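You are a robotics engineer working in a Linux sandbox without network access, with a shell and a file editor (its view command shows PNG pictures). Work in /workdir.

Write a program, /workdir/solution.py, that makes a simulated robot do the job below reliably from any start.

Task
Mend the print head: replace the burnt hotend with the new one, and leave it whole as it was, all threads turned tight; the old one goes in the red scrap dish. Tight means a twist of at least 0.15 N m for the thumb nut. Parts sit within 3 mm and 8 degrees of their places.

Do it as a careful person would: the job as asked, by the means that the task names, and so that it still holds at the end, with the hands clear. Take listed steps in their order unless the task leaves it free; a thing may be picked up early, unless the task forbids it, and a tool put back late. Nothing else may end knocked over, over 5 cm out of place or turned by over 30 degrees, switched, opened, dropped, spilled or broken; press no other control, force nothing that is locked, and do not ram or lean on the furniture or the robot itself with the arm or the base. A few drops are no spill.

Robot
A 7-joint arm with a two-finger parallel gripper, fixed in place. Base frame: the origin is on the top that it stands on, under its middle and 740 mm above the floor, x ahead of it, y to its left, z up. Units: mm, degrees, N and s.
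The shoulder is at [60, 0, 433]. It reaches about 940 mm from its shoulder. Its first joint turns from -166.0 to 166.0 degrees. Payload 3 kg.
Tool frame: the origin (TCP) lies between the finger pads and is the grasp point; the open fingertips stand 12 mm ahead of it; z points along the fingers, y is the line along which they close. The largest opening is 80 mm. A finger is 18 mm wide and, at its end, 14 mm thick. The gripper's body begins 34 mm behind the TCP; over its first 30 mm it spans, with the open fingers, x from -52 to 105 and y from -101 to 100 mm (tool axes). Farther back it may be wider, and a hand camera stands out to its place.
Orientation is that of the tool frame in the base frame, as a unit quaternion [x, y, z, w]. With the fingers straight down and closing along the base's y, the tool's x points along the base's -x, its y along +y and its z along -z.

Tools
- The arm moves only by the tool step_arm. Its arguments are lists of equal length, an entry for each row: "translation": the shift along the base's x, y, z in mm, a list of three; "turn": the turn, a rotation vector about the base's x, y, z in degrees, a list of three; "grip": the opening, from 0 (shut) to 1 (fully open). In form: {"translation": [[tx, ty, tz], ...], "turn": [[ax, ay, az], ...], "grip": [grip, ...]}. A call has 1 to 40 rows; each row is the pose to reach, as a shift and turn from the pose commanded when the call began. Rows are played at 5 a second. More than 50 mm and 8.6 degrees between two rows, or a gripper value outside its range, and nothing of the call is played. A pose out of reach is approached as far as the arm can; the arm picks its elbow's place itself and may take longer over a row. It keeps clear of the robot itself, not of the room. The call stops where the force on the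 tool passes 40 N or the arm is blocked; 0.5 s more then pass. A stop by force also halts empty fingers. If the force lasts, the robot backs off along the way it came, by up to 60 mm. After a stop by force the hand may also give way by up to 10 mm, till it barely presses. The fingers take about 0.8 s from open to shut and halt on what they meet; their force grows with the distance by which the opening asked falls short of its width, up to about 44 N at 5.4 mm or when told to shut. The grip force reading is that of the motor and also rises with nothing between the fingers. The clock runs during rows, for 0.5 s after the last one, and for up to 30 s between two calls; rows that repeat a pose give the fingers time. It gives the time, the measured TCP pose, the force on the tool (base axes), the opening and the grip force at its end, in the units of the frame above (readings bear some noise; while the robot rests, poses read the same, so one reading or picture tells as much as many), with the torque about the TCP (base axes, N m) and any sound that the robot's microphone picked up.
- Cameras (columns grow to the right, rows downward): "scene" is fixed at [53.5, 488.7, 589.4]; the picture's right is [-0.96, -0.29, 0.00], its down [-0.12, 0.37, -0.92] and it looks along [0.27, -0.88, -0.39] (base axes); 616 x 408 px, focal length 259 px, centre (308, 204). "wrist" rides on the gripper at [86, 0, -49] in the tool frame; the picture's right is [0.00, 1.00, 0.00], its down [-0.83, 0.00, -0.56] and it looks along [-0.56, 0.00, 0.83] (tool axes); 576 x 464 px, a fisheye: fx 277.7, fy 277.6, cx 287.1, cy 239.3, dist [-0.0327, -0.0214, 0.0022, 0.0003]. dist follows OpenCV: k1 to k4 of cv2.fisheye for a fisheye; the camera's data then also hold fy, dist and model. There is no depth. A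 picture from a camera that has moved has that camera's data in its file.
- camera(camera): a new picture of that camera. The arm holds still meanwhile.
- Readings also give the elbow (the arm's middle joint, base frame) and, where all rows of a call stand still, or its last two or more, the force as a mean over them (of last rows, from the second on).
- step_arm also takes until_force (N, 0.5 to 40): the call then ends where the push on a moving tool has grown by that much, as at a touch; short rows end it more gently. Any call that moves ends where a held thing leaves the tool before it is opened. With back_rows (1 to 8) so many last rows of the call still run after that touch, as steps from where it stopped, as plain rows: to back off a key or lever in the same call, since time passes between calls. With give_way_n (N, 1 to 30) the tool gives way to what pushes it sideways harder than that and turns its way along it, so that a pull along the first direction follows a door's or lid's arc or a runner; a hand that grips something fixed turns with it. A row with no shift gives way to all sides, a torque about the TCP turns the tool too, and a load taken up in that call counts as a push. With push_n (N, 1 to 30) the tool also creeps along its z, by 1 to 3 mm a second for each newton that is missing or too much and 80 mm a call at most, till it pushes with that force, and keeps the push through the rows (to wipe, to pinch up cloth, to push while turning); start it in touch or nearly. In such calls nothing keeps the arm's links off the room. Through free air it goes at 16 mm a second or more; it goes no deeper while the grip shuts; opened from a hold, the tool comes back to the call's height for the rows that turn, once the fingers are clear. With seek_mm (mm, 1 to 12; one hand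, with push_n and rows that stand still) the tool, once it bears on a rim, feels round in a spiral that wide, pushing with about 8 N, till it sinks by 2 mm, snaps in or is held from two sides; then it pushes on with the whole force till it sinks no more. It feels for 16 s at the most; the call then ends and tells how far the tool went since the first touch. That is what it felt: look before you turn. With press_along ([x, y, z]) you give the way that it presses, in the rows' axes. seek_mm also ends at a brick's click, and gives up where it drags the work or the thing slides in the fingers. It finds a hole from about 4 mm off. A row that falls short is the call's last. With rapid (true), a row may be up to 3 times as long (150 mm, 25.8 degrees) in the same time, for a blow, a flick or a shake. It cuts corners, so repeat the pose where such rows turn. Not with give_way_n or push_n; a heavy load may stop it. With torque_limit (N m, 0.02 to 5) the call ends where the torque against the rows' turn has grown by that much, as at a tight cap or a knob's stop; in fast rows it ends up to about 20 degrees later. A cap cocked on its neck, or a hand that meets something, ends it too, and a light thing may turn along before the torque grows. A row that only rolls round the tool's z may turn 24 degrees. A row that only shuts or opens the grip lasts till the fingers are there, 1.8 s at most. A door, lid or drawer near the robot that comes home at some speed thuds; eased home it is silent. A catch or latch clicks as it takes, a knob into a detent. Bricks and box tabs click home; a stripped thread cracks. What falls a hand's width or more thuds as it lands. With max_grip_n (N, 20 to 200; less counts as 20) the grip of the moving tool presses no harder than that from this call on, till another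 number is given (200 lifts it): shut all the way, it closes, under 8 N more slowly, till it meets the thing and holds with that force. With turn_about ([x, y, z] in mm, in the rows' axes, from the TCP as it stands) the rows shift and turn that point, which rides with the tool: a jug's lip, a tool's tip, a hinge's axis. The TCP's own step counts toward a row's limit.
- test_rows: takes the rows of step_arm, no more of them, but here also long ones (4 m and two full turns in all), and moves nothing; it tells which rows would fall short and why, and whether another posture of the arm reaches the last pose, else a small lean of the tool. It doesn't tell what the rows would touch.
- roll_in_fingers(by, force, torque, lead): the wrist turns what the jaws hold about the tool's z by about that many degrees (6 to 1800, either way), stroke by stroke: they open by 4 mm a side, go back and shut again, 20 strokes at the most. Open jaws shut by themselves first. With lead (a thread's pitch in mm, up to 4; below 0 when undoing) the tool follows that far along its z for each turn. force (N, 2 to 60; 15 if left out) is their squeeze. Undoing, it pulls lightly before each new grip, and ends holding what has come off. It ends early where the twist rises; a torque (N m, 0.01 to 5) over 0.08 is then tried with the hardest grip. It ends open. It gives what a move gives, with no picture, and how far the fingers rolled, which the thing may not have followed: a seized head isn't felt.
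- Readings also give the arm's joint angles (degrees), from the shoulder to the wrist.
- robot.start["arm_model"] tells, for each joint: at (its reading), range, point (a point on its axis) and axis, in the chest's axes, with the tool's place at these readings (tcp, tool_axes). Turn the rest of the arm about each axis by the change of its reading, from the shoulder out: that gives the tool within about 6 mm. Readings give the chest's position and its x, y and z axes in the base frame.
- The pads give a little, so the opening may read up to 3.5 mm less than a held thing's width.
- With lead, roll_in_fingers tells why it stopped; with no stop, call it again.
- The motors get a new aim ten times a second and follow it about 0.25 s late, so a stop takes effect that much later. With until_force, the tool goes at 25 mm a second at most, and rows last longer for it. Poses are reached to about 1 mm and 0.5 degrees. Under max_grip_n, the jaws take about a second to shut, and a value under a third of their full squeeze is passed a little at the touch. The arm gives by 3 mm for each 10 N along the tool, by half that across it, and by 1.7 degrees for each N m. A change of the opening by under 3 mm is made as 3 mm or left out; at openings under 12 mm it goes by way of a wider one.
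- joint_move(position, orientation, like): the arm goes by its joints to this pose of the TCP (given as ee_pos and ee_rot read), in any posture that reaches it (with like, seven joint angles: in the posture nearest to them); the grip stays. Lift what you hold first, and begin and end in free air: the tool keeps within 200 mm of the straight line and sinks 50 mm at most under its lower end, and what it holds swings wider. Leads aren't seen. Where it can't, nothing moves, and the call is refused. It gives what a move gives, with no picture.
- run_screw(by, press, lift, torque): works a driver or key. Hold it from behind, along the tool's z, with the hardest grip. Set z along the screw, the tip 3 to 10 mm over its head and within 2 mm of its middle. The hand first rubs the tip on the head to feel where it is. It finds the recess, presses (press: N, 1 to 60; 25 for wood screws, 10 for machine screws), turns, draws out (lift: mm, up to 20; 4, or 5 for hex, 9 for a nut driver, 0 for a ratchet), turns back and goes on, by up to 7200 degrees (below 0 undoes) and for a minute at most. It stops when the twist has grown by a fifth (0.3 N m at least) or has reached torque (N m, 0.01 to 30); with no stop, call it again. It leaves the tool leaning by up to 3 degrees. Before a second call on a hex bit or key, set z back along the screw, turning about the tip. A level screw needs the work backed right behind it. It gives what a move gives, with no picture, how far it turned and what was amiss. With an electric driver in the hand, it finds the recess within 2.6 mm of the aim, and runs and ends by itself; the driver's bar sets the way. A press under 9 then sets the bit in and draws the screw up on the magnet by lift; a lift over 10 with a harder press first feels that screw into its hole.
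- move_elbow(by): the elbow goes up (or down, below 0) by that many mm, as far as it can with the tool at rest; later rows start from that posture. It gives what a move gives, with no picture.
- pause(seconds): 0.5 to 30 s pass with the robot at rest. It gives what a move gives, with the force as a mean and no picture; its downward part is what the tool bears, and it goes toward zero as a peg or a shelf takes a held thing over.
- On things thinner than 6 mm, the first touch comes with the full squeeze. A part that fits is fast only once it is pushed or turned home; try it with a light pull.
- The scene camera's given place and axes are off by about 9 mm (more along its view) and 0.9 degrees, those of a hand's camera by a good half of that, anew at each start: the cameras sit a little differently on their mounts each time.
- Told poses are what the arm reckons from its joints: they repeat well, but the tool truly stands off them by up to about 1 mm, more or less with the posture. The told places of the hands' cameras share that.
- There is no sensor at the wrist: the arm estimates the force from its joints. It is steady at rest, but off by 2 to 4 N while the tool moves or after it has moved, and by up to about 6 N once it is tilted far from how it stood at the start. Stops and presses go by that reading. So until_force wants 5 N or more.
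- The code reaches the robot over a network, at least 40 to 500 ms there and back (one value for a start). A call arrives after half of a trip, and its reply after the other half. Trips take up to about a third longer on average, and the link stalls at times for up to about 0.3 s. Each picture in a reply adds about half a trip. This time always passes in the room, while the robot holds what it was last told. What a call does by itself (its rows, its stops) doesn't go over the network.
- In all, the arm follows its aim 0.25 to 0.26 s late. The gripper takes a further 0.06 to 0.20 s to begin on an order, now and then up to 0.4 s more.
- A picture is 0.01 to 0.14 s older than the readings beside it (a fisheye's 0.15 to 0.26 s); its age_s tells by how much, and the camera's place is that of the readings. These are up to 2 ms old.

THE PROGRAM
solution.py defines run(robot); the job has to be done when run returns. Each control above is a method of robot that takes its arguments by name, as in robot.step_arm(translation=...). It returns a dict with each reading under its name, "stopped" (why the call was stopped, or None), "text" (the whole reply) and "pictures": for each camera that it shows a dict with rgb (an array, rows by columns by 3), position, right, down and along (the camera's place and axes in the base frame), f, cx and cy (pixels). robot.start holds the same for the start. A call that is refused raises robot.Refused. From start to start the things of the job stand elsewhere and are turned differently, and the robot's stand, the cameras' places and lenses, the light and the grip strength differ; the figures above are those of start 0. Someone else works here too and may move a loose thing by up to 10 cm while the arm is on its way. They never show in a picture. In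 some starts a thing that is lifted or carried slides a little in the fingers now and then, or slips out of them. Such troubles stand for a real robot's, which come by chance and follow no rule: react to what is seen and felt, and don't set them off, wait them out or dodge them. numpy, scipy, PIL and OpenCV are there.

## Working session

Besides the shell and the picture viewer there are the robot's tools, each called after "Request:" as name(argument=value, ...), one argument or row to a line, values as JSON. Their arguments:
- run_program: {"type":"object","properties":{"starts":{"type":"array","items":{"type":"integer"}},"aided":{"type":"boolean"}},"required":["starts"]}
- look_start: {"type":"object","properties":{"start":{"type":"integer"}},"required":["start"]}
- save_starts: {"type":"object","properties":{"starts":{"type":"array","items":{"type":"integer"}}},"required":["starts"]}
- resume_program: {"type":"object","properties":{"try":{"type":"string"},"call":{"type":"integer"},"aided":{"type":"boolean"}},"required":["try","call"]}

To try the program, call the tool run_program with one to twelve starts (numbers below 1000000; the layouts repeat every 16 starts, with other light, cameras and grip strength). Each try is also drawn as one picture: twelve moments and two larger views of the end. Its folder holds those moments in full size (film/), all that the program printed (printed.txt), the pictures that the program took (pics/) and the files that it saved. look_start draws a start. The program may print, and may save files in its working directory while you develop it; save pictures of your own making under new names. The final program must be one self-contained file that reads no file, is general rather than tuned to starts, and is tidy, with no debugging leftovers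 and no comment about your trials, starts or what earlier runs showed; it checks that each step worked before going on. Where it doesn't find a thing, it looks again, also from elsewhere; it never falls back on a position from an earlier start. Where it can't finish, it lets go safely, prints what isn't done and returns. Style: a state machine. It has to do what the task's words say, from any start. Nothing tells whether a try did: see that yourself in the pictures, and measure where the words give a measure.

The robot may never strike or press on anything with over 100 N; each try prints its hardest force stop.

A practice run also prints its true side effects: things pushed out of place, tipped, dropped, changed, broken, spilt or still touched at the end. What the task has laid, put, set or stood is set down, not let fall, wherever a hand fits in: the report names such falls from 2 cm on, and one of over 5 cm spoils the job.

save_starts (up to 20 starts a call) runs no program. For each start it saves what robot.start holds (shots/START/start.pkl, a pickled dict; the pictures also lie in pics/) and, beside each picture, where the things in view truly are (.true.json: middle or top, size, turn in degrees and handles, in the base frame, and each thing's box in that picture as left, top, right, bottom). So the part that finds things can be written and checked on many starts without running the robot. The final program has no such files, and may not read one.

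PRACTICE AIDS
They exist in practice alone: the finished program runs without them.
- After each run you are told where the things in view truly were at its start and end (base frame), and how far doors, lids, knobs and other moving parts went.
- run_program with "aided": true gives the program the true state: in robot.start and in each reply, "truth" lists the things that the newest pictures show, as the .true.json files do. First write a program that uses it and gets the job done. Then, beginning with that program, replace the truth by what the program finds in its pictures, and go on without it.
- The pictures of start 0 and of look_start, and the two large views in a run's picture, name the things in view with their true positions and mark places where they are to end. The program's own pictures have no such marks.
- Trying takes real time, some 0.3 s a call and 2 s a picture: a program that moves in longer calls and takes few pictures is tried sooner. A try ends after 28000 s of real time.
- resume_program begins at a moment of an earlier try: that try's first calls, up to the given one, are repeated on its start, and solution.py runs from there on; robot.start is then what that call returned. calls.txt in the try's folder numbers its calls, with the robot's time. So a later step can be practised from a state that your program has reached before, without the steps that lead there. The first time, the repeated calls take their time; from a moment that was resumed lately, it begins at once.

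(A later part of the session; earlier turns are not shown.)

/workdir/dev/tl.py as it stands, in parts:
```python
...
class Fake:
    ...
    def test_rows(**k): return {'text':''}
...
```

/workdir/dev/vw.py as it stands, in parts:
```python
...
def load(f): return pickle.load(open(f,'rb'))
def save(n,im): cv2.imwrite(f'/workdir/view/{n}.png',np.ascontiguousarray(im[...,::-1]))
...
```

```bash
cd /workdir/dev && cat ex.py; cat > /workdir/solution.py <<'EOF'
import numpy as np
from scipy.spatial.transform import Rotation as R
def show(n,r): print(n,r['clock'],r['ee_pos'],r['joint angles'],r['elbow'],r['stopped'])
def run(robot):
    s=robot.start; show('start',s)
    p=np.array(s['ee_pos'])
    print(robot.test_rows(translation=[[0,0,420-p[2]],(np.array([245,320,420])-p).tolist()],turn=[[0,0,0],[0,0,60]],grip=[1,1])['text'])
    n=4
    r=robot.step_arm(translation=[[0,0,(420-p[2])*min(i+1,n)/n] for i in range(n+1)],turn=[[0,0,0]]*(n+1),grip=[1]*(n+1)); show('up',r)
    q=(R.from_euler('z',60,degrees=True)*R.from_quat([0,1,0,0])).as_quat()
    try:
        r=robot.joint_move(position=[245,320,420],orientation=q.tolist(),like=[60,-30,0,150,0,60,0]); show('jm',r); print(r['text'])
    except robot.Refused as e: print('refused',e)
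EOF
```

```text
import sys,glob
src=''.join(open(f).read() for f in sorted(glob.glob('/workdir/dev/p[1-9]_*.py')))+open('/workdir/dev/log.py').read()+open(sys.argv[1]).read()
compile(src,'solution.py','exec'); open('/workdir/solution.py','w').write(src)
```

Request:
run_program(
  starts=[138,139,99,161],
  aided=true,
)

```text
start 138: the program ran to its end; ended at 3 s after 3 calls; force stops 0; side effects: none; picture: runs/045_start138/film.png
truly, at the start (base frame, mm): new hotend middle [59.0, 417.0, 11.0], turned 114.0 degrees; hotend clamp middle [128.0, 508.0, 67.0], turned 45.0 degrees; thumb nut middle [143.0, 522.0, 78.0], turned 45.0 degrees; fan duct middle [149.0, 487.0, 55.0], turned 45.0 degrees; red scrap dish inside top [267.0, 583.0, 4.0], turned 59.0 degrees; leaflet middle [-54.0, 608.0, 133.0], turned 48.0 degrees; filament spool middle [-510.0, 312.0, 32.0], turned 45.0 degrees
truly, at the end (base frame, mm): new hotend middle [59.0, 417.0, 11.0], turned 114.0 degrees; hotend clamp middle [128.0, 508.0, 67.0], turned 45.0 degrees; thumb nut middle [143.0, 522.0, 78.0], turned 45.0 degrees; fan duct middle [149.0, 487.0, 55.0], turned 45.0 degrees; red scrap dish inside top [267.0, 583.0, 4.0], turned 59.0 degrees; leaflet middle [-54.0, 608.0, 133.0], turned 48.0 degrees
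start 0.0 [-240.4, 506.4, 309.9] [7.9, -47.7, 102.5, 113.9, 53.0, 65.1, 87.3] [-195.1, 45.9, 632.1] None
would fall short: row 2 (row 2: the arm would meet the robot's body; short by 341.0 mm and 39.0 degrees; another posture of the arm reaches the last pose)
up 2.2 [-240.0, 506.5, 420.7] [12.2, -52.9, 86.5, 106.8, 53.7, 82.5, 86.6] [-201.2, 28.0, 627.9] None
refused it found no way there; nothing moved

start 139: the program ran to its end; ended at 10 s after 3 calls; force stops 0; side effects: none; picture: runs/045_start139/film.png
truly, at the start (base frame, mm): new hotend middle [48.0, 363.0, 11.0], turned 24.0 degrees; hotend clamp middle [128.0, 578.0, 67.0], turned 45.0 degrees; thumb nut middle [143.0, 593.0, 78.0], turned 45.0 degrees; fan duct middle [149.0, 558.0, 55.0], turned 45.0 degrees; burnt hotend middle [145.0, 562.0, 50.0], turned 45.0 degrees; red scrap dish inside top [343.0, 750.0, 4.0], turned 74.0 degrees; leaflet middle [-59.0, 682.0, 133.0], turned 51.0 degrees
truly, at the end (base frame, mm): new hotend middle [48.0, 363.0, 11.0], turned 24.0 degrees; hotend clamp middle [128.0, 578.0, 67.0], turned 45.0 degrees; thumb nut middle [143.0, 593.0, 78.0], turned 45.0 degrees; fan duct middle [149.0, 558.0, 55.0], turned 45.0 degrees; burnt hotend middle [145.0, 562.0, 50.0], turned 45.0 degrees; red scrap dish inside top [343.0, 750.0, 4.0], turned 74.0 degrees
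start 0.0 [-145.8, 348.1, 298.2] [19.9, 61.8, 100.4, 148.2, -66.1, 71.5, -193.2] [287.0, 169.0, 596.1] None
would fall short: row 2 (row 2: joint 2, 7 at its end (1 is at the shoulder); short by 294.0 mm and 46.0 degrees; another posture of the arm reaches the last pose)
up 2.2 [-145.3, 348.5, 419.9] [17.1, 62.7, 117.9, 140.8, -52.1, 84.6, -197.0] [290.2, 147.0, 612.0] None
jm 9.3 [245.3, 319.8, 420.2] [60.9, -31.0, -0.8, 150.8, -0.8, 60.4, 0.6] [15.9, -80.9, 746.0] None
clock: 9.3
ee_pos: [245.3, 319.8, 420.2]
ee_rot: [-0.5, 0.866, -0.003, 0.001]
ft_force: [0.4, -2.7, -0.4]
moment: [0.26, -0.13, -0.01]
width: 80.0
grip_force: 0.1
joint angles: [60.9, -31.0, -0.8, 150.8, -0.8, 60.4, 0.6]
elbow: [15.9, -80.9, 746.0]
chest position: [0.2, -0.0, 433.0]
chest axes: [[1.0, 0.0, 0.0], [0.0, 1.0, 0.0], [0.0, 0.0, 1.0]]

start 99: the program ran to its end; ended at 7 s after 3 calls; force stops 0; side effects: none; picture: runs/045_start99/film.png
truly, at the start (base frame, mm): new hotend middle [117.0, 521.0, 11.0], turned -141.0 degrees; hotend clamp middle [164.0, 614.0, 67.0], turned 45.0 degrees; thumb nut middle [178.0, 628.0, 78.0], turned 45.0 degrees; fan duct middle [184.0, 593.0, 55.0], turned 45.0 degrees; burnt hotend middle [181.0, 597.0, 50.0], turned 45.0 degrees; red scrap dish inside top [331.0, 782.0, 4.0], turned 11.0 degrees; filament spool middle [-475.0, 418.0, 32.0], turned 45.0 degrees; leaflet middle [-28.0, 755.0, 133.0], turned 46.0 degrees
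truly, at the end (base frame, mm): new hotend middle [117.0, 521.0, 11.0], turned -141.0 degrees; hotend clamp middle [164.0, 614.0, 67.0], turned 45.0 degrees; thumb nut middle [178.0, 628.0, 78.0], turned 45.0 degrees; fan duct middle [184.0, 593.0, 55.0], turned 45.0 degrees; burnt hotend middle [181.0, 597.0, 50.0], turned 45.0 degrees; red scrap dish inside top [331.0, 782.0, 4.0], turned 11.0 degrees
start 0.0 [-181.4, 425.7, 296.4] [33.6, 54.6, 90.9, 133.2, -62.2, 67.2, -198.7] [228.1, 210.9, 616.9] None
would fall short: row 2 (row 2: joint 2, 7 at its end (1 is at the shoulder); short by 335.0 mm and 46.0 degrees; another posture of the arm reaches the last pose)
up 1.7 [-181.0, 425.6, 420.7] [28.2, 52.7, 107.0, 126.7, -50.6, 79.9, -203.0] [231.1, 180.9, 644.0] None
jm 7.4 [244.9, 319.8, 419.6] [60.8, -31.1, -0.9, 151.0, -0.3, 60.1, 0.3] [16.1, -80.8, 745.9] None
clock: 7.4
ee_pos: [244.9, 319.8, 419.6]
ee_rot: [-0.499, 0.866, 0.002, -0.001]
ft_force: [0.7, -0.9, -1.7]
moment: [0.31, -0.04, -0.06]
width: 79.9
grip_force: 0.1
joint angles: [60.8, -31.1, -0.9, 151.0, -0.3, 60.1, 0.3]
elbow: [16.1, -80.8, 745.9]
chest position: [-0.1, -0.0, 432.9]
chest axes: [[1.0, 0.0, 0.0], [0.0, 1.0, 0.0], [0.0, 0.0, 1.0]]

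start 161: the program ran to its end; ended at 5 s after 3 calls; force stops 0; side effects: none; picture: runs/045_start161/film.png
truly, at the start (base frame, mm): new hotend middle [17.0, 559.0, 11.0], turned -78.0 degrees; hotend clamp middle [164.0, 543.0, 67.0], turned 45.0 degrees; thumb nut middle [178.0, 557.0, 78.0], turned 45.0 degrees; fan duct middle [184.0, 523.0, 55.0], turned 45.0 degrees; burnt hotend middle [181.0, 526.0, 50.0], turned 45.0 degrees; red scrap dish inside top [327.0, 551.0, 4.0], turned 60.0 degrees
truly, at the end (base frame, mm): new hotend middle [17.0, 559.0, 11.0], turned -78.0 degrees; hotend clamp middle [164.0, 543.0, 67.0], turned 45.0 degrees; thumb nut middle [178.0, 557.0, 78.0], turned 45.0 degrees; fan duct middle [184.0, 523.0, 55.0], turned 45.0 degrees; burnt hotend middle [181.0, 526.0, 50.0], turned 45.0 degrees; red scrap dish inside top [327.0, 551.0, 4.0], turned 60.0 degrees
start 0.0 [-197.7, 480.9, 364.5] [125.9, 4.0, -7.8, 124.0, 0.7, 52.1, 117.6] [8.0, 89.9, 742.8] None
every row is in reach
up 1.6 [-197.0, 481.0, 420.2] [124.9, 0.3, -6.8, 119.9, 0.0, 59.9, 118.0] [19.9, 73.9, 748.8] None
jm 5.1 [245.3, 319.7, 420.0] [61.1, -31.3, -1.2, 151.1, -0.6, 60.0, 0.3] [15.9, -83.2, 745.9] None
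clock: 5.1
ee_pos: [245.3, 319.7, 420.0]
ee_rot: [-0.5, 0.866, 0.001, 0.001]
ft_force: [-0.9, 1.2, -0.4]
moment: [-0.3, -0.04, -0.07]
width: 80.0
grip_force: 0.1
joint angles: [61.1, -31.3, -1.2, 151.1, -0.6, 60.0, 0.3]
elbow: [15.9, -83.2, 745.9]
chest position: [-0.0, 0.1, 433.0]
chest axes: [[1.0, 0.0, 0.0], [0.0, 1.0, 0.0], [0.0, 0.0, 1.0]]
```

```bash
cd /workdir/dev && python - <<'EOF'
from vw import *
ims=[]
for s in (138,161,0,152):
    st=load(f'/workdir/shots/{s}/start.pkl')
    a=st['pictures']['scene']['rgb']; b=st['pictures']['wrist']['rgb']
    a=cv2.resize(a,(700,464))
    ims.append(np.hstack([a,b]))
save('a',np.vstack(ims[:3]))
EOF
ls ../runs/045_start138/film
```

```text
00_0s.png
01_0s.png
02_0s.png
03_0s.png
04_0s.png
05_0s.png
06_3s.png
07_3s.png
08_3s.png
09_3s.png
10_3s.png
11_3s.png
```

View /workdir/view/a.png

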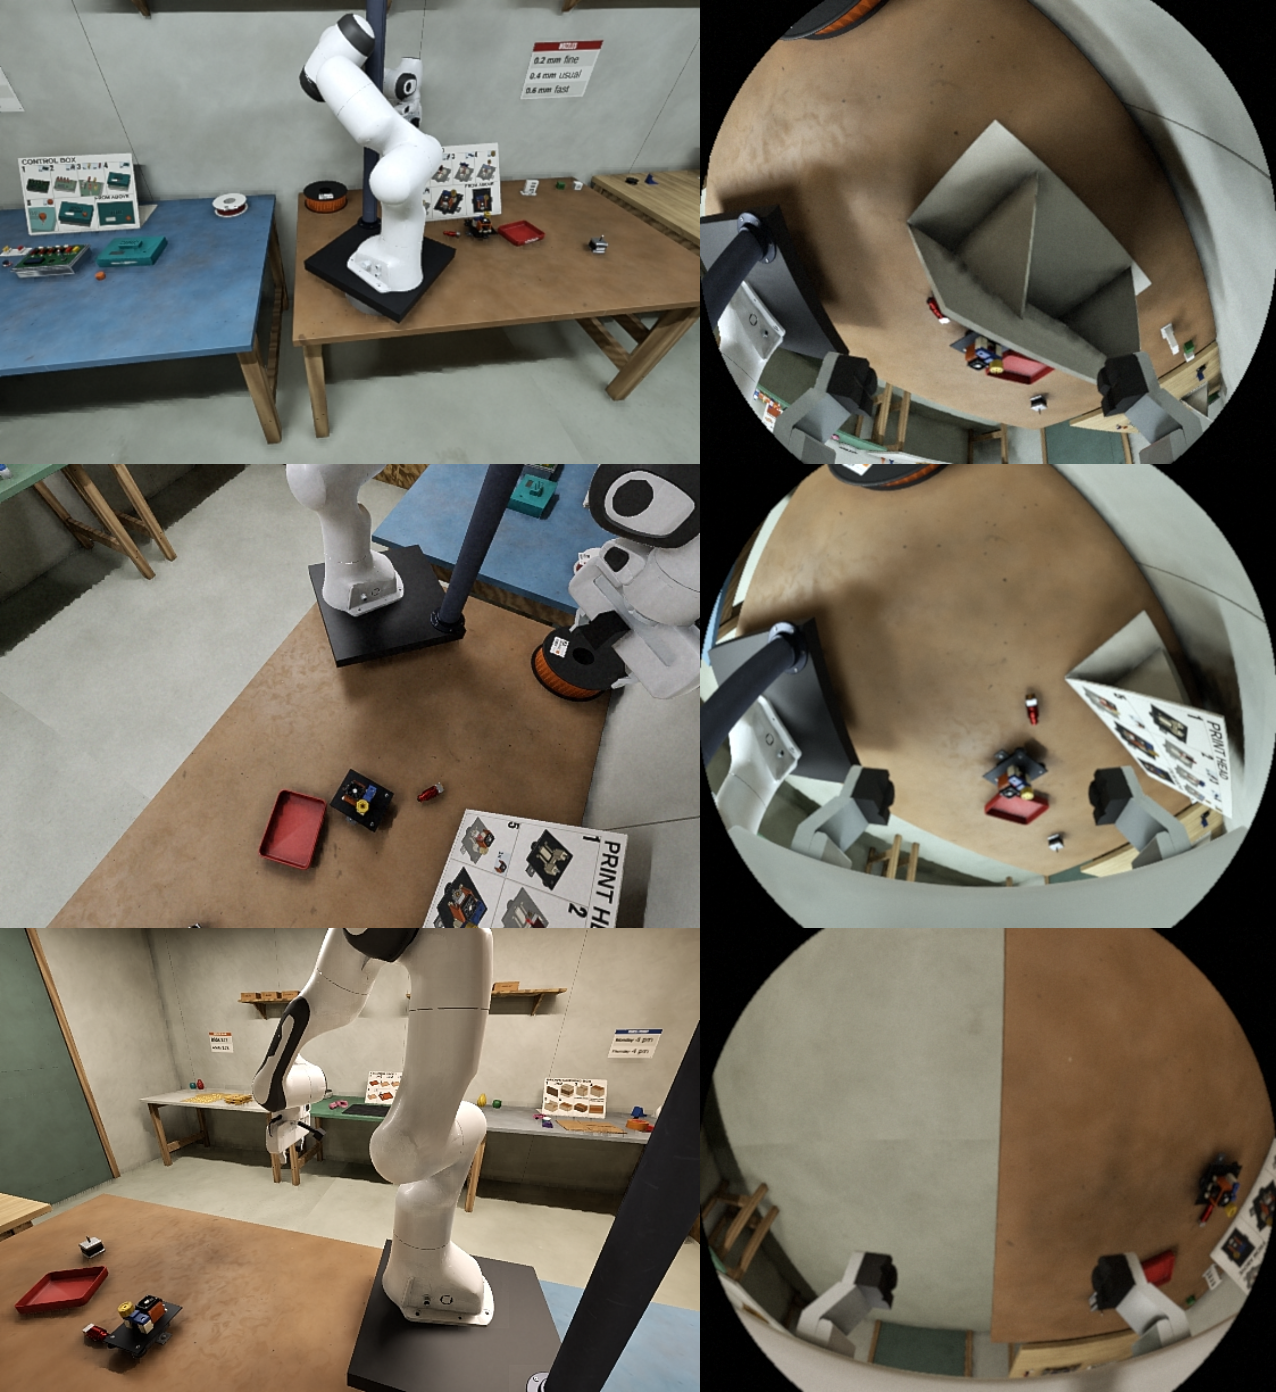

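```bash
cd /workdir/dev; wc -l p*.py; cat p3_arm.py
```

```text
  388 p1_shapes.py
  653 p2_vision.py
  176 p3_arm.py
  871 p4_job.py
 2088 total


# ---------------------------------------------------------------- the arm

class Trouble(Exception):
    """A step has not worked."""


class Lost(Trouble):
    """A thing has been looked for everywhere in vain."""


class Arm:
    """The robot's controls in terms of tool poses."""

    SPAN = 80.0                 # the largest opening
    REACH = 707.0               # from the shoulder to the wrist, with a little to spare
    HAND, WRIST = 207.0, 88.0   # the wrist lies this far behind the TCP, and this far aside

    def __init__(self, robot):
        self.robot = robot
        model = robot.start["arm_model"]
        self.shoulder = np.add(robot.start["chest position"], model["point"][1])
        self.roll_middle = np.mean(model["range"][-1])
        self.roll_play = np.ptp(model["range"][-1]) / 2
        self.mount = np.eye(4)
        self.held_width = None
        self._read(robot.start)
        self.aim = self.tool
        self.lens = carry(inverse(self.tool), robot.start["pictures"]["wrist"]["position"])
        self.grip = min(1.0, self.width / self.SPAN)

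    def _read(self, reply):
        turn = Rotation.from_quat(reply["ee_rot"]).as_rotvec(degrees=True)
        self.tool = pose(*reply["ee_pos"], turn=turn)
        self.width = reply["width"]
        self.force = np.array(reply["ft_force"])
        self.joints = reply["joint angles"]
        self.stopped = reply["stopped"] or ""
        LOG.call(self, reply)  # dev
        if self.held_width and self.width < self.held_width - 12:
            self.held_width, self.aim = None, self.tool
            raise Trouble("it has slipped out of the fingers")

    def look(self):
        picture = self.robot.camera(camera="wrist")["pictures"]["wrist"]
        LOG.picture(self, picture)  # dev
        return View(picture, self.tool, self.width, self.mount)

    # -------- what the arm can do

    def bearing_of(self, tool):
        return bearing(tool[:3, 3] - self.shoulder)

    def roll_for(self, tool):
        """How far the last joint has to stand from its middle in a pose."""
        return wrapped(self.bearing_of(tool) - tilt_and_yaw(tool)[1] - self.roll_middle)

    def strain(self, tool):
        """How awkward a pose is: 0 at best, about 1 at the last joint's end, inf out of reach."""
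        back = tool[:3, 3] - self.HAND * tool[:3, 2] - self.shoulder
        along = back @ tool[:3, 2]
        aside = np.linalg.norm(back - along * tool[:3, 2]) - self.WRIST
        roll = abs(self.roll_for(tool))
        if np.hypot(along, aside) > self.REACH or aside < 130 or roll > self.roll_play - 12:
            return np.inf
        return (roll / self.roll_play) ** 2

    def with_roll(self, tool, roll):
        """The pose turned about the vertical, so that the last joint stands that far from its middle."""
        return nudged(tool, np.array([0, 0, 0, 0, 0, self.roll_for(tool) - roll]), tool[:3, 3])

    def path(self, start, goal, step=40.0, unwind=False):
        """Poses on a straight line; with unwind, they turn the way that the last joint allows."""
        (tilt, yaw), (goal_tilt, goal_yaw) = tilt_and_yaw(start), tilt_and_yaw(goal)
        shift, turn = goal[:3, 3] - start[:3, 3], 0
        if unwind:
            turn = (wrapped(self.bearing_of(goal) - self.bearing_of(start))
                    + self.joints[-1] - self.roll_middle - self.roll_for(goal))
        turn += wrapped(goal_yaw - yaw - turn)
        count = int(max(np.linalg.norm(shift) / step,
                        (abs(turn) + 1.5 * np.linalg.norm(goal_tilt - tilt)) / 8)) + 1
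        return [pose(*(start[:3, 3] + part * shift), turn=tilt + part * (goal_tilt - tilt))
                @ hand_down(0, 0, 0, yaw + part * turn) for part in np.arange(1, count + 1) / count]

    def _rows(self, poses):
        return {"translation": [(row - self.aim)[:3, 3].tolist() for row in poses],
                "turn": [turn_between(self.aim, row).tolist() for row in poses],
                "grip": [self.grip] * len(poses)}

    def reaches(self, poses):
        """Whether the arm can travel to the first of some poses, and on through the others."""
        rows = self._rows(self.path(self.aim, poses[0], unwind=True)[2::3] + poses)
        return "short by" not in self.robot.test_rows(**rows)["text"]

    # -------- moving

    def play(self, poses, **options):
        """Go through the poses; tells whether the last was reached without a stop."""
        for first in range(0, len(poses), 20):
            batch = poses[first:first + 20]
            rows, self.aim = self._rows(batch), batch[-1]
            self._read(self.robot.step_arm(**rows, **options))
            if self.stopped:
                self.aim = self.tool
                return False
        return True

    def move(self, goal, step=40.0, **options):
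        """Go straight to a pose and come to rest."""
        self._follow(self.path(self.aim, goal, step), **options)

    def route(self, start, goal):
        return self.path(start, goal, 20 if self.held_width else 40, unwind=True)

    def travel(self, route, **options):
        """Follow poses through free air, where the arm's place shows what it is aiming at."""
        self._follow(route, **options)
        step = np.concatenate([(self.tool - self.aim)[:3, 3], turn_between(self.aim, self.tool)])
        self.aim = nudged(self.aim, 0.3 * step, self.aim[:3, 3])

    def _follow(self, path, **options):
        if not self.play(path + path[-1:], **options):
            raise Trouble(f"the arm was held up ({self.stopped})")
        self._check_arrival()

    def _check_arrival(self):
        if max(gap_between(self.tool, self.aim)) > 13:
            self.aim = self.tool
            raise Trouble("the arm has fallen short")

    def touches(self, goal, force, step):
        """Feel straight toward a pose; tells whether a push of that force ended the move."""
        arrived = self.play(self.path(self.aim, goal, step) + [goal], until_force=force)
        self._check_arrival()
        return not arrived

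    def settle(self, goal):
        """Go to a nearby pose, and make up for what friction in the joints leaves over."""
        self.move(goal, step=5, until_force=12)
        for _ in range(3):
            shift, turn = (goal - self.tool)[:3, 3], turn_between(self.tool, goal)
            if (np.abs(shift) < (0.3, 0.3, 0.6)).all() and (np.abs(turn) < 0.4).all():
                break
            step = np.concatenate([0.6 * shift, 0.5 * turn])
            self.move(nudged(self.aim, step, self.aim[:3, 3]), until_force=12)

    def resists_pull(self, height):
        """Aim that much higher than the tool stands; tells whether the held thing stays put."""
        before = self.tool[2, 3]
        self.move(raised(self.aim, before + height - self.aim[2, 3]), step=1.5)
        LOG.note("pull", self.tool[2, 3] - before, self.force)  # dev
        return self.tool[2, 3] - before < 0.35 * height

    # -------- the fingers

    def open(self, width=SPAN):
        self.held_width = None
        self.grip = min(1.0, width / self.SPAN)
        self.play([self.aim] * 2)

    def shut(self, width):
        """Grip a thing of about that width."""
        self.grip = 0.0
        self.play([self.aim] * 5, max_grip_n=200)
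        if not width - 4 < self.width < width + 2.5:
            raise Trouble(f"the fingers have shut to {self.width} mm instead of {width} mm")
        self.held_width = self.width

    def roll(self, by, lead, torque):
        """Turn a nut stroke by stroke; gives the reason why the turning ended."""
        self.held_width = None
        reply = self.robot.roll_in_fingers(by=by, force=50, lead=lead, torque=torque)
        self._read(reply)
        self.aim, self.grip = self.tool, min(1.0, self.width / self.SPAN)
        return self.stopped
```

```bash
cd /workdir/dev; sed -n 1,420p p4_job.py
```

```text
# ---------------------------------------------------------------- planning grips

TILTS = range(-49, 50, 7)
EASY_TILTS = [(tilt, hand_down(0, 0, 0, 0) @ pose(turn=(0, tilt, 0))) for tilt in (-21, 0, 21, 42)]


def cheapest(options, extra_cost, feasible):
    """The best feasible one of some (cost, option) pairs, given a further cost that is slow to work out."""
    best, least = None, np.inf
    for cost, option in sorted(options, key=lambda pair: pair[0]):
        if cost >= least:
            break
        cost += extra_cost(option)
        if cost < least and feasible(option):
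            best, least = option, cost
    return best


@dataclass
class Grip:
    """A pose of the tool on a thing, with the thing's width there and the opening beforehand."""

    tool: np.ndarray
    width: float
    opening: float


def pinches_at(point, across, width):
    """Poses of the tool that close level enough along a direction, near a point: (cost, pose) pairs."""
    if abs(across[2]) > 0.45:
        return
    ahead = (across[2] * across - Z_AXIS) / np.sqrt(1 - across[2] ** 2)
    for side, tilt, (x, z) in itertools.product((1, -1), TILTS, ((0, -2), (0, -6), (4, -3), (-4, -3))):
        tool = pose(*point)
        tool[:3, :3] = np.column_stack([np.cross(side * across, ahead), side * across, ahead])
        tool = tool @ pose(turn=(0, tilt, 0)) @ pose(x, 0, z)
        tool = raised(tool, max(0, 2.1 - lowest(finger_model(width + 16), tool)))
        aside, _, depth = carry(inverse(tool), point)
        if abs(aside) < 7 and depth < 9.5:
            yield depth / 20 + abs(aside) / 8 + abs(tilt) / 100, tool


def grips_on(kind, frame):
    """The ways to take a thing as it lies, as (cost, grip) pairs.

    The usual grip is the cheapest; then come those from which it is most easily stood upright.
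    """
    for twin in range(kind.symmetry):
        own = frame @ pose(yaw=360 * twin / kind.symmetry)
        tools = []
        if lean(own) < 25:
            tools.append((0.5 * (twin > 0 and kind.symmetry == 2), own @ kind.grip, kind.width))
        for rank, (point, direction, width) in enumerate(kind.pinches):
            for cost, tool in pinches_at(carry(own, point), own[:3, :3] @ direction, width):
                hold = inverse(tool) @ own
                outcome = min(kind.awkwardness(hand @ hold) + abs(tilt) / 2 for tilt, hand in EASY_TILTS)
                tools.append((3 + cost + rank / 10 + outcome / 15, tool, width))
        for cost, tool, width in tools:
            yield cost, Grip(tool, width, min(width + 16, Arm.SPAN))
            yield cost + 0.6, Grip(tool, width, width + 8)


def pushes_on(model, frame, way):
    """Poses of the shut fingers just behind a thing, to push it along a way: (cost, pose) pairs."""
    points, middle = carry(frame, model.points), carry(frame, model.middle)
    across = np.cross(Z_AXIS, way)
    for yaw, tilt, aside, height in itertools.product(
            range(0, 360, 45), (0, -20, 20, -40, 40), (0, -7, 7, -14, 14), (4, 10)):
        tool = hand_down(*(middle + aside * across), bearing(way) + yaw) @ pose(turn=(0, tilt, 0))
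        tool = raised(tool, lowest(model, frame) + height - lowest(finger_model(0), tool))
        tips = carry(tool, finger_model(0).points)
        tips = tips[tips[:, 2] < points[:, 2].max() + 3]
        yield ((yaw % 90 + abs(tilt)) / 50 + abs(aside) / 7 + height / 10,
               shifted(tool, ((points @ way).min() - (tips @ way).max() - 3) * way))


def spiral(pitch, count):
    """Level shifts on a triangular grid, the shortest first."""
    shifts = [pitch * np.array([a + b / 2, b * 0.866, 0])
              for a, b in itertools.product(range(-3, 4), repeat=2)]
    return sorted(shifts, key=lambda shift: (round(np.linalg.norm(shift), 2), bearing(shift)))[:count]


# ---------------------------------------------------------------- the job

class State(enum.Enum):
    """The job's states. Each is a method of Job that gives the next state."""

    FIND_HEAD = "find_head"
    MEASURE_HEAD = "measure_head"
    SURVEY = "survey"
    CHOOSE = "choose"
    LOCATE = "locate"
    TAKE_OFF = "take_off"
    PICK_UP = "pick_up"
    MAKE_ROOM = "make_room"
    SHOVE = "shove"
    LIFT = "lift"
    PARK = "park"
    DISCARD = "discard"
    INSERT = "insert"
    TIGHTEN = "tighten"
    VERIFY = "verify"
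    INSPECT = "inspect"
    RECOVER = "recover"
    GIVE_UP = "give_up"
    END = None


class Place(enum.Enum):
    SEAT = "on its seat"
    TABLE = "on the table"
    ASKEW = "lying on something else"
    HAND = "in the hand"
    UNKNOWN = "not seen in its place"
    DISH = "in the scrap dish"


@dataclass(eq=False)
class Thing:
    """What is known of one thing at present."""

    name: str
    kind: Kind
    place: Place
    frame: np.ndarray = None        # its pose when last seen
    seat: np.ndarray = None         # its pose on the head, as seen from its grip

    @property
    def body(self):
        return self.kind.model, self.frame


class Job:
    """Strips the head down to the hotend, swaps that, and builds the head up again."""

    HEAD_TOP = 88.0
    LOOSE_TOP = 42.0        # no loose thing on the table stands higher
    CRUISE = 130.0          # the empty hand travels at this height
    HIGH = 340.0            # at this height the hand clears all that is on the table
    HOVER = 50.0            # from this far back the hand looks at what it is about to take
    NUT_HEIGHT = 92.0       # the TCP turns the nut here, with the fingertips clear of the clamp
    PITCH = 0.8             # of the nut's thread
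    PATIENCE = 12           # how often the work on one part may go wrong

    def __init__(self, robot):
        self.arm = Arm(robot)
        self.old = Thing("burnt hotend", BURNT_KIND, Place.SEAT)
        self.new = Thing("new hotend", HOTEND_KIND, Place.TABLE)
        self.clamp = Thing("clamp", CLAMP_KIND, Place.SEAT)
        self.nut = Thing("thumb nut", NUT_KIND, Place.SEAT)
        self.duct = Thing("fan duct", DUCT_KIND, Place.SEAT)
        self.dish = Thing("scrap dish", DISH_KIND, Place.TABLE)
        self.stack = [self.new, self.clamp, self.nut, self.duct]
        self.head = self.ground = None
        self.views = []
        self.part = None            # the part in work
        self.purpose = None         # the state in which it is to be put down
        self.hold = None            # its pose in the tool's axes, while it is held
        self.failed = None          # the state that went wrong last
        self.vain = []              # poses of the tool that have been tried on it in vain
        self.laid = False           # whether the burnt hotend has been set down in the dish
        self.setbacks = collections.Counter()

    def run(self):
        state = State.FIND_HEAD
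        while state is not State.END:
            LOG.state(self, state)  # dev
            try:
                state = getattr(self, state.value)()
            except (Trouble, self.arm.robot.Refused) as trouble:
                print(f"{self.part.name if self.part else 'print head'}, {state.value}: {trouble}")
                self.failed = state
                self.setbacks[self.part] += 4 if isinstance(trouble, Lost) else 1
                state = State.RECOVER if self.setbacks[self.part] < self.PATIENCE else State.GIVE_UP
                state = LOG.trouble(self, state)  # dev

    # -------- getting about

    def bodies(self, *without):
        """The (model, pose) pairs of all that is known."""
        if self.hold is not None:
            self.part.frame = self.arm.tool @ self.hold
        things = [thing for thing in (self.old, self.dish, *self.stack) if thing not in without
                  and thing.frame is not None and thing.place is not Place.UNKNOWN]
        return [(CARRIAGE, self.head), (UNDERSIDE, self.head)] + [thing.body for thing in things]

    def loose_things(self):
        """The things that lie about, other than the part in work."""
        return [thing for thing in (self.dish, self.old, *self.stack)
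                if thing is not self.part and thing.frame is not None
                and thing.place in (Place.TABLE, Place.ASKEW)]

    def over_head(self, x, y, z, yaw):
        return self.head @ hand_down(x, y, z, yaw)

    def clearance(self, tool, opening, bodies):
        """The least room round the hand, less what its bulkier parts should keep to spare."""
        gaps = []
        palm_spare = 3 if self.setbacks[self.part] < 2 else 1.5
        for model, spare in ((finger_model(round(opening)), 0), (PALM, palm_spare)):
            points = carry(tool, model.points)
            gaps += [points[:, 2].min() - spare if spare or points[:, 2].min() < 2 else np.inf,
                     self.ground.gap(points) - 3 * spare]
            gaps += [gap_of_bodies((model, tool), body) - spare for body in bodies]
        return min(gaps)

    def crowding(self, tools, opening, bodies):
        """A cost for the hand's nearness to other things in some poses; inf where it would touch."""
        cost = 0.0
        for tool in tools:
            gap = self.clearance(tool, opening, bodies)
            if gap < 1:
                return np.inf
            cost = max(cost, 0.3 * (6 - gap))
        return cost

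    def effort(self, tool):
        """A cost for going to a pose and being there."""
        arm = self.arm
        tries = sum(distance < 10 and angle < 25
                    for distance, angle in (gap_between(tool, vain) for vain in self.vain))
        return arm.strain(tool) + abs(arm.roll_for(tool) - arm.roll_for(arm.tool)) / 300 + 4 * tries

    def within_reach(self, *tools):
        """Whether the arm can come down to the first pose, and go on to the others."""
        hover = tools[0] @ pose(z=-self.HOVER)
        return self.arm.reaches([lifted_to(hover, self.CRUISE), hover, *tools])

    def aloft(self, tool):
        """A pose, lifted as far as travel needs. A part is carried low, where a slip does least harm."""
        height = self.CRUISE
        if self.hold is not None:
            corners = np.vstack([carry(frame, model.corners) for model, frame in self.bodies(self.part)])
            beyond = np.maximum(np.linalg.norm(corners[:, :2] - tool[:2, 3], axis=1) - 55, 0)
            bottom = min(lowest(self.part.kind.model, tool @ self.hold), lowest(finger_model(40), tool))
            height = tool[2, 3] - bottom + max(self.LOOSE_TOP, *(corners[:, 2] - beyond)) + 12
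        return lifted_to(tool, max(height, tool[2, 3] - lowest(PALM, tool) + self.HEAD_TOP + 12))

    def go(self, goal):
        """Go up, across and down to a pose; where room is short, turn in front of the head."""
        arm = self.arm

        def across(start, end):
            return [self.aloft(tool) for tool in arm.route(start, end)]

        start, end = self.aloft(arm.aim), self.aloft(goal)
        if max(gap_between(start, end)) > 8:
            stops = [end]
            if self.ground:
                gaps = [self.ground.gap(carry(tool, PALM.corners)) for tool in [start] + across(start, end)]
                if min(gaps) < min(15, gaps[0] - 2, gaps[-1] - 2):
                    front = carry(self.head, (0, -60, max(start[2, 3], end[2, 3])))
                    stops[:0] = [self.aloft(shifted(tool, front - tool[:3, 3])) for tool in (start, end)]
            if start[2, 3] > arm.aim[2, 3] + 2:
                arm.travel(arm.route(arm.aim, start))
            for stop in stops:
                arm.travel(across(arm.aim, stop))
        if max(gap_between(arm.aim, goal)) > 1:
            arm.travel(arm.route(arm.aim, goal), until_force=15)

    def look_from(self, tool):
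        self.go(tool)
        return self.arm.look()

    def look_down_at(self, place, tool, height):
        """Look past the held part at a place: from over a pose, with the fingers straight down if may be."""
        plumb = self.aloft(hand_down(*place[:2], height, tilt_and_yaw(tool)[1]) @ pose(x=-25))
        return self.look_from(plumb if self.arm.reaches([plumb]) else self.aloft(lifted_to(tool, height)))

    def viewpoints(self, point, height, without):
        """Poses from which the hand can look at a point, the best first, from various sides."""
        bodies = self.bodies(without)
        targets = point + np.column_stack([25 * ring(8), np.zeros(8)])
        options = []
        for yaw, ahead in itertools.product(range(0, 360, 30), (20, 70)):
            tool = shifted(pose(yaw=yaw) @ hand_down(ahead, 0, height, 0), (*point[:2], 0))
            hidden = behind(targets, carry(tool, self.arm.lens), bodies).mean()
            if self.ground.gap(carry(tool, PALM.corners)) > 15:
                options.append((self.effort(tool) + 4 * hidden + ahead / 300, tool))
        while (best := cheapest(options, lambda tool: 0, self.within_reach)) is not None:
            yield best
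            options = [option for option in options if gap_between(option[1], best)[1] > 70]

    # -------- finding things

    def sight(self, thing, views, by_chance=False):
        """Look for a thing in one or two views, and note its pose if it is plainly there.

        A view that was not taken for the purpose has to show it well.
        """
        kind, others = thing.kind, self.bodies(thing)
        lying, askew = spot_lying(views, kind, others, self.ground), None
        if thing.place is Place.TABLE and thing.frame is not None:
            starts = [kind.settled(thing.frame)]
            if lying:
                shift = carry(lying.frame, kind.model.middle) - carry(starts[0], kind.model.middle)
                starts.append(shifted(starts[0], shift * (1, 1, 0)))
            stayed = best_fit(views, kind, starts, LEVEL, others)
            near = lying and max(kind.misfit(lying.frame, stayed.frame)) < 8
            lying = likelier(stayed, lying, 0 if near else 0.12)
        if len(views) > 1 and thing is not self.dish:
            askew = spot_askew(views, kind, others, self.ground)
            seat = self.head @ kind.seat
            if thing.frame is not None and gap_between(thing.frame, seat)[0] < 50:
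                askew = likelier(askew, fit_near(views, kind, seat, others, LOOSE), -0.05)
        elif thing.place is Place.ASKEW:
            askew = fit_near(views, kind, thing.frame, others, LOOSE)
        sighting = likelier(lying, askew)
        maybe_in_dish = thing is self.old or thing is self.new and self.setbacks[thing]
        if maybe_in_dish and self.dish.frame is not None and not (sighting and sighting.sure):
            sighting = askew = spot_in_dish(views, kind, self.dish.frame, others)
        LOG.sighting(thing, lying, askew, sighting)  # dev
        if not (sighting and sighting.sure):
            return False
        if by_chance and not views[-1].shows_well((kind.model, sighting.frame), others):
            return False
        thing.place = Place.TABLE if sighting is lying else Place.ASKEW
        thing.frame = (sighting.frame if thing.frame is None
                       else kind.twin_nearest(sighting.frame, thing.frame))
        return True

    def review(self, view, besides=None):
        """Look again for the loose things that seem to have moved, as a view shows them."""
        for thing in self.loose_things():
            left = has_left(view, thing.body, self.bodies(thing))
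            strays = patches_of(view, thing.kind, self.bodies(), self.ground)
            if thing is not besides and (left > 0.15 or strays):
                if not self.sight(thing, [view], by_chance=True) and left > 0.5:
                    thing.place = Place.UNKNOWN
                LOG.note("reviewed", thing.name, left, thing.place.name)  # dev
        return view

    def search(self, thing):
        """Find a thing: near its last place, and failing that all round the head."""
        looks = []
        if thing.frame is not None:
            middle = carry(thing.frame, thing.kind.model.middle)
            looks += [(middle, 170 if thing is self.dish else self.CRUISE), (middle, 240)]
        looks += [(carry(self.head, (x, y, 10)), 240) for x, y in (
            (0, 90), (-200, 40), (200, 40), (0, -170), (-220, -170), (220, -170),
            (0, -330), (-380, 0), (380, 0), (300, -320))]
        for point, height in looks:
            views = []
            for tool in itertools.islice(self.viewpoints(point, height, thing), 3 if height < 240 else 2):
                views = views[-1:] + [self.review(self.look_from(tool), thing)]
                if (len(views) > 1 or thing.place is not Place.UNKNOWN) and self.sight(thing, views):
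                    if self.hold is None:
                        self.ground.add(views[-1], self.bodies())
                    return views[-1]
        raise Lost(f"the {thing.name} is not to be seen")

    def note_hold(self, view):
        """Note how the part sits in the fingers by now; tells whether that shows plainly."""
        sighting = fit_near([view], self.part.kind, view.tool @ self.hold, self.bodies(self.part), SLID)
        LOG.held(self, view, sighting)  # dev
        if sighting.fits:
            self.hold = inverse(view.tool) @ sighting.frame
        return sighting.fits

    # -------- states: taking stock

    def find_head(self):
        """Look over the table from high up, sweeping outward from where the hand is."""
        arm = self.arm
        arm.move(lifted_to(arm.aim, self.HIGH))
        arm.open()
        first = np.clip(arm.bearing_of(arm.tool), -60, 60)
        for turn in (0, 50, 100, 50, 0, -50, -100):
            if abs(first + turn) > 130:
                continue
            view = self.look_from(
                pose(*arm.shoulder[:2], 0, first + turn) @ hand_down(370, 0, self.HIGH, 0))
            self.head = spot_head(view)
            if self.head is not None:
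                return State.MEASURE_HEAD
        raise Lost("it is not to be seen" if view.brightness > 10 else "the pictures are black")

    def measure_head(self):
        """Fit the head, and the camera's seat on the hand, to pictures from five sides."""
        views = [self.look_from(self.over_head(0, -70, 260, 90))]
        self.head = spot_head(views[0])
        if self.head is None:
            raise Trouble("it is not where it seemed to be")
        for place in ((0, -10, 180, 90), (15, -5, 118, 20), (0, 10, 118, 90), (-15, -5, 118, 160)):
            views.append(self.look_from(self.over_head(*place)))
        self.head, self.arm.mount, supports = calibrate(views, self.head)
        LOG.head(self, supports)  # dev
        if np.mean(supports) < 0.35:
            raise Trouble("its pictures do not agree with each other")
        for thing in (self.old, self.clamp, self.nut, self.duct):
            thing.frame = self.head @ thing.kind.seat
        self.views, self.ground = views, Ground(self.head[:3, 3])
        return State.SURVEY

    def survey(self):
        """Map the table, and make sure that the dish and the new hotend are there."""
        self.views.append(self.look_from(self.over_head(0, -190, 260, 90)))
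        missing = [thing for thing in (self.dish, self.new)
                   if not any(self.sight(thing, [view]) for view in self.views)]
        for view in self.views:
            self.ground.add(view, self.bodies())
        for thing in missing:
            self.search(thing)
        return State.CHOOSE

    def choose(self):
        """Pick the next part to move: first what is in the way, then the lowest one missing."""
        for self.part in (self.old, *self.stack):
            if self.part.place is Place.UNKNOWN:
                return State.LOCATE
        missing = [part for part in self.stack if part.place is not Place.SEAT]
        if not missing and self.old.place is Place.DISH:
            self.part = None
            return State.INSPECT
        covering = self.stack[self.stack.index(missing[0]) + 1:] if missing else []
        in_the_way = [part for part in covering if part.place is not Place.TABLE]
        in_the_way.sort(key=lambda part: part.place is Place.ASKEW)
```

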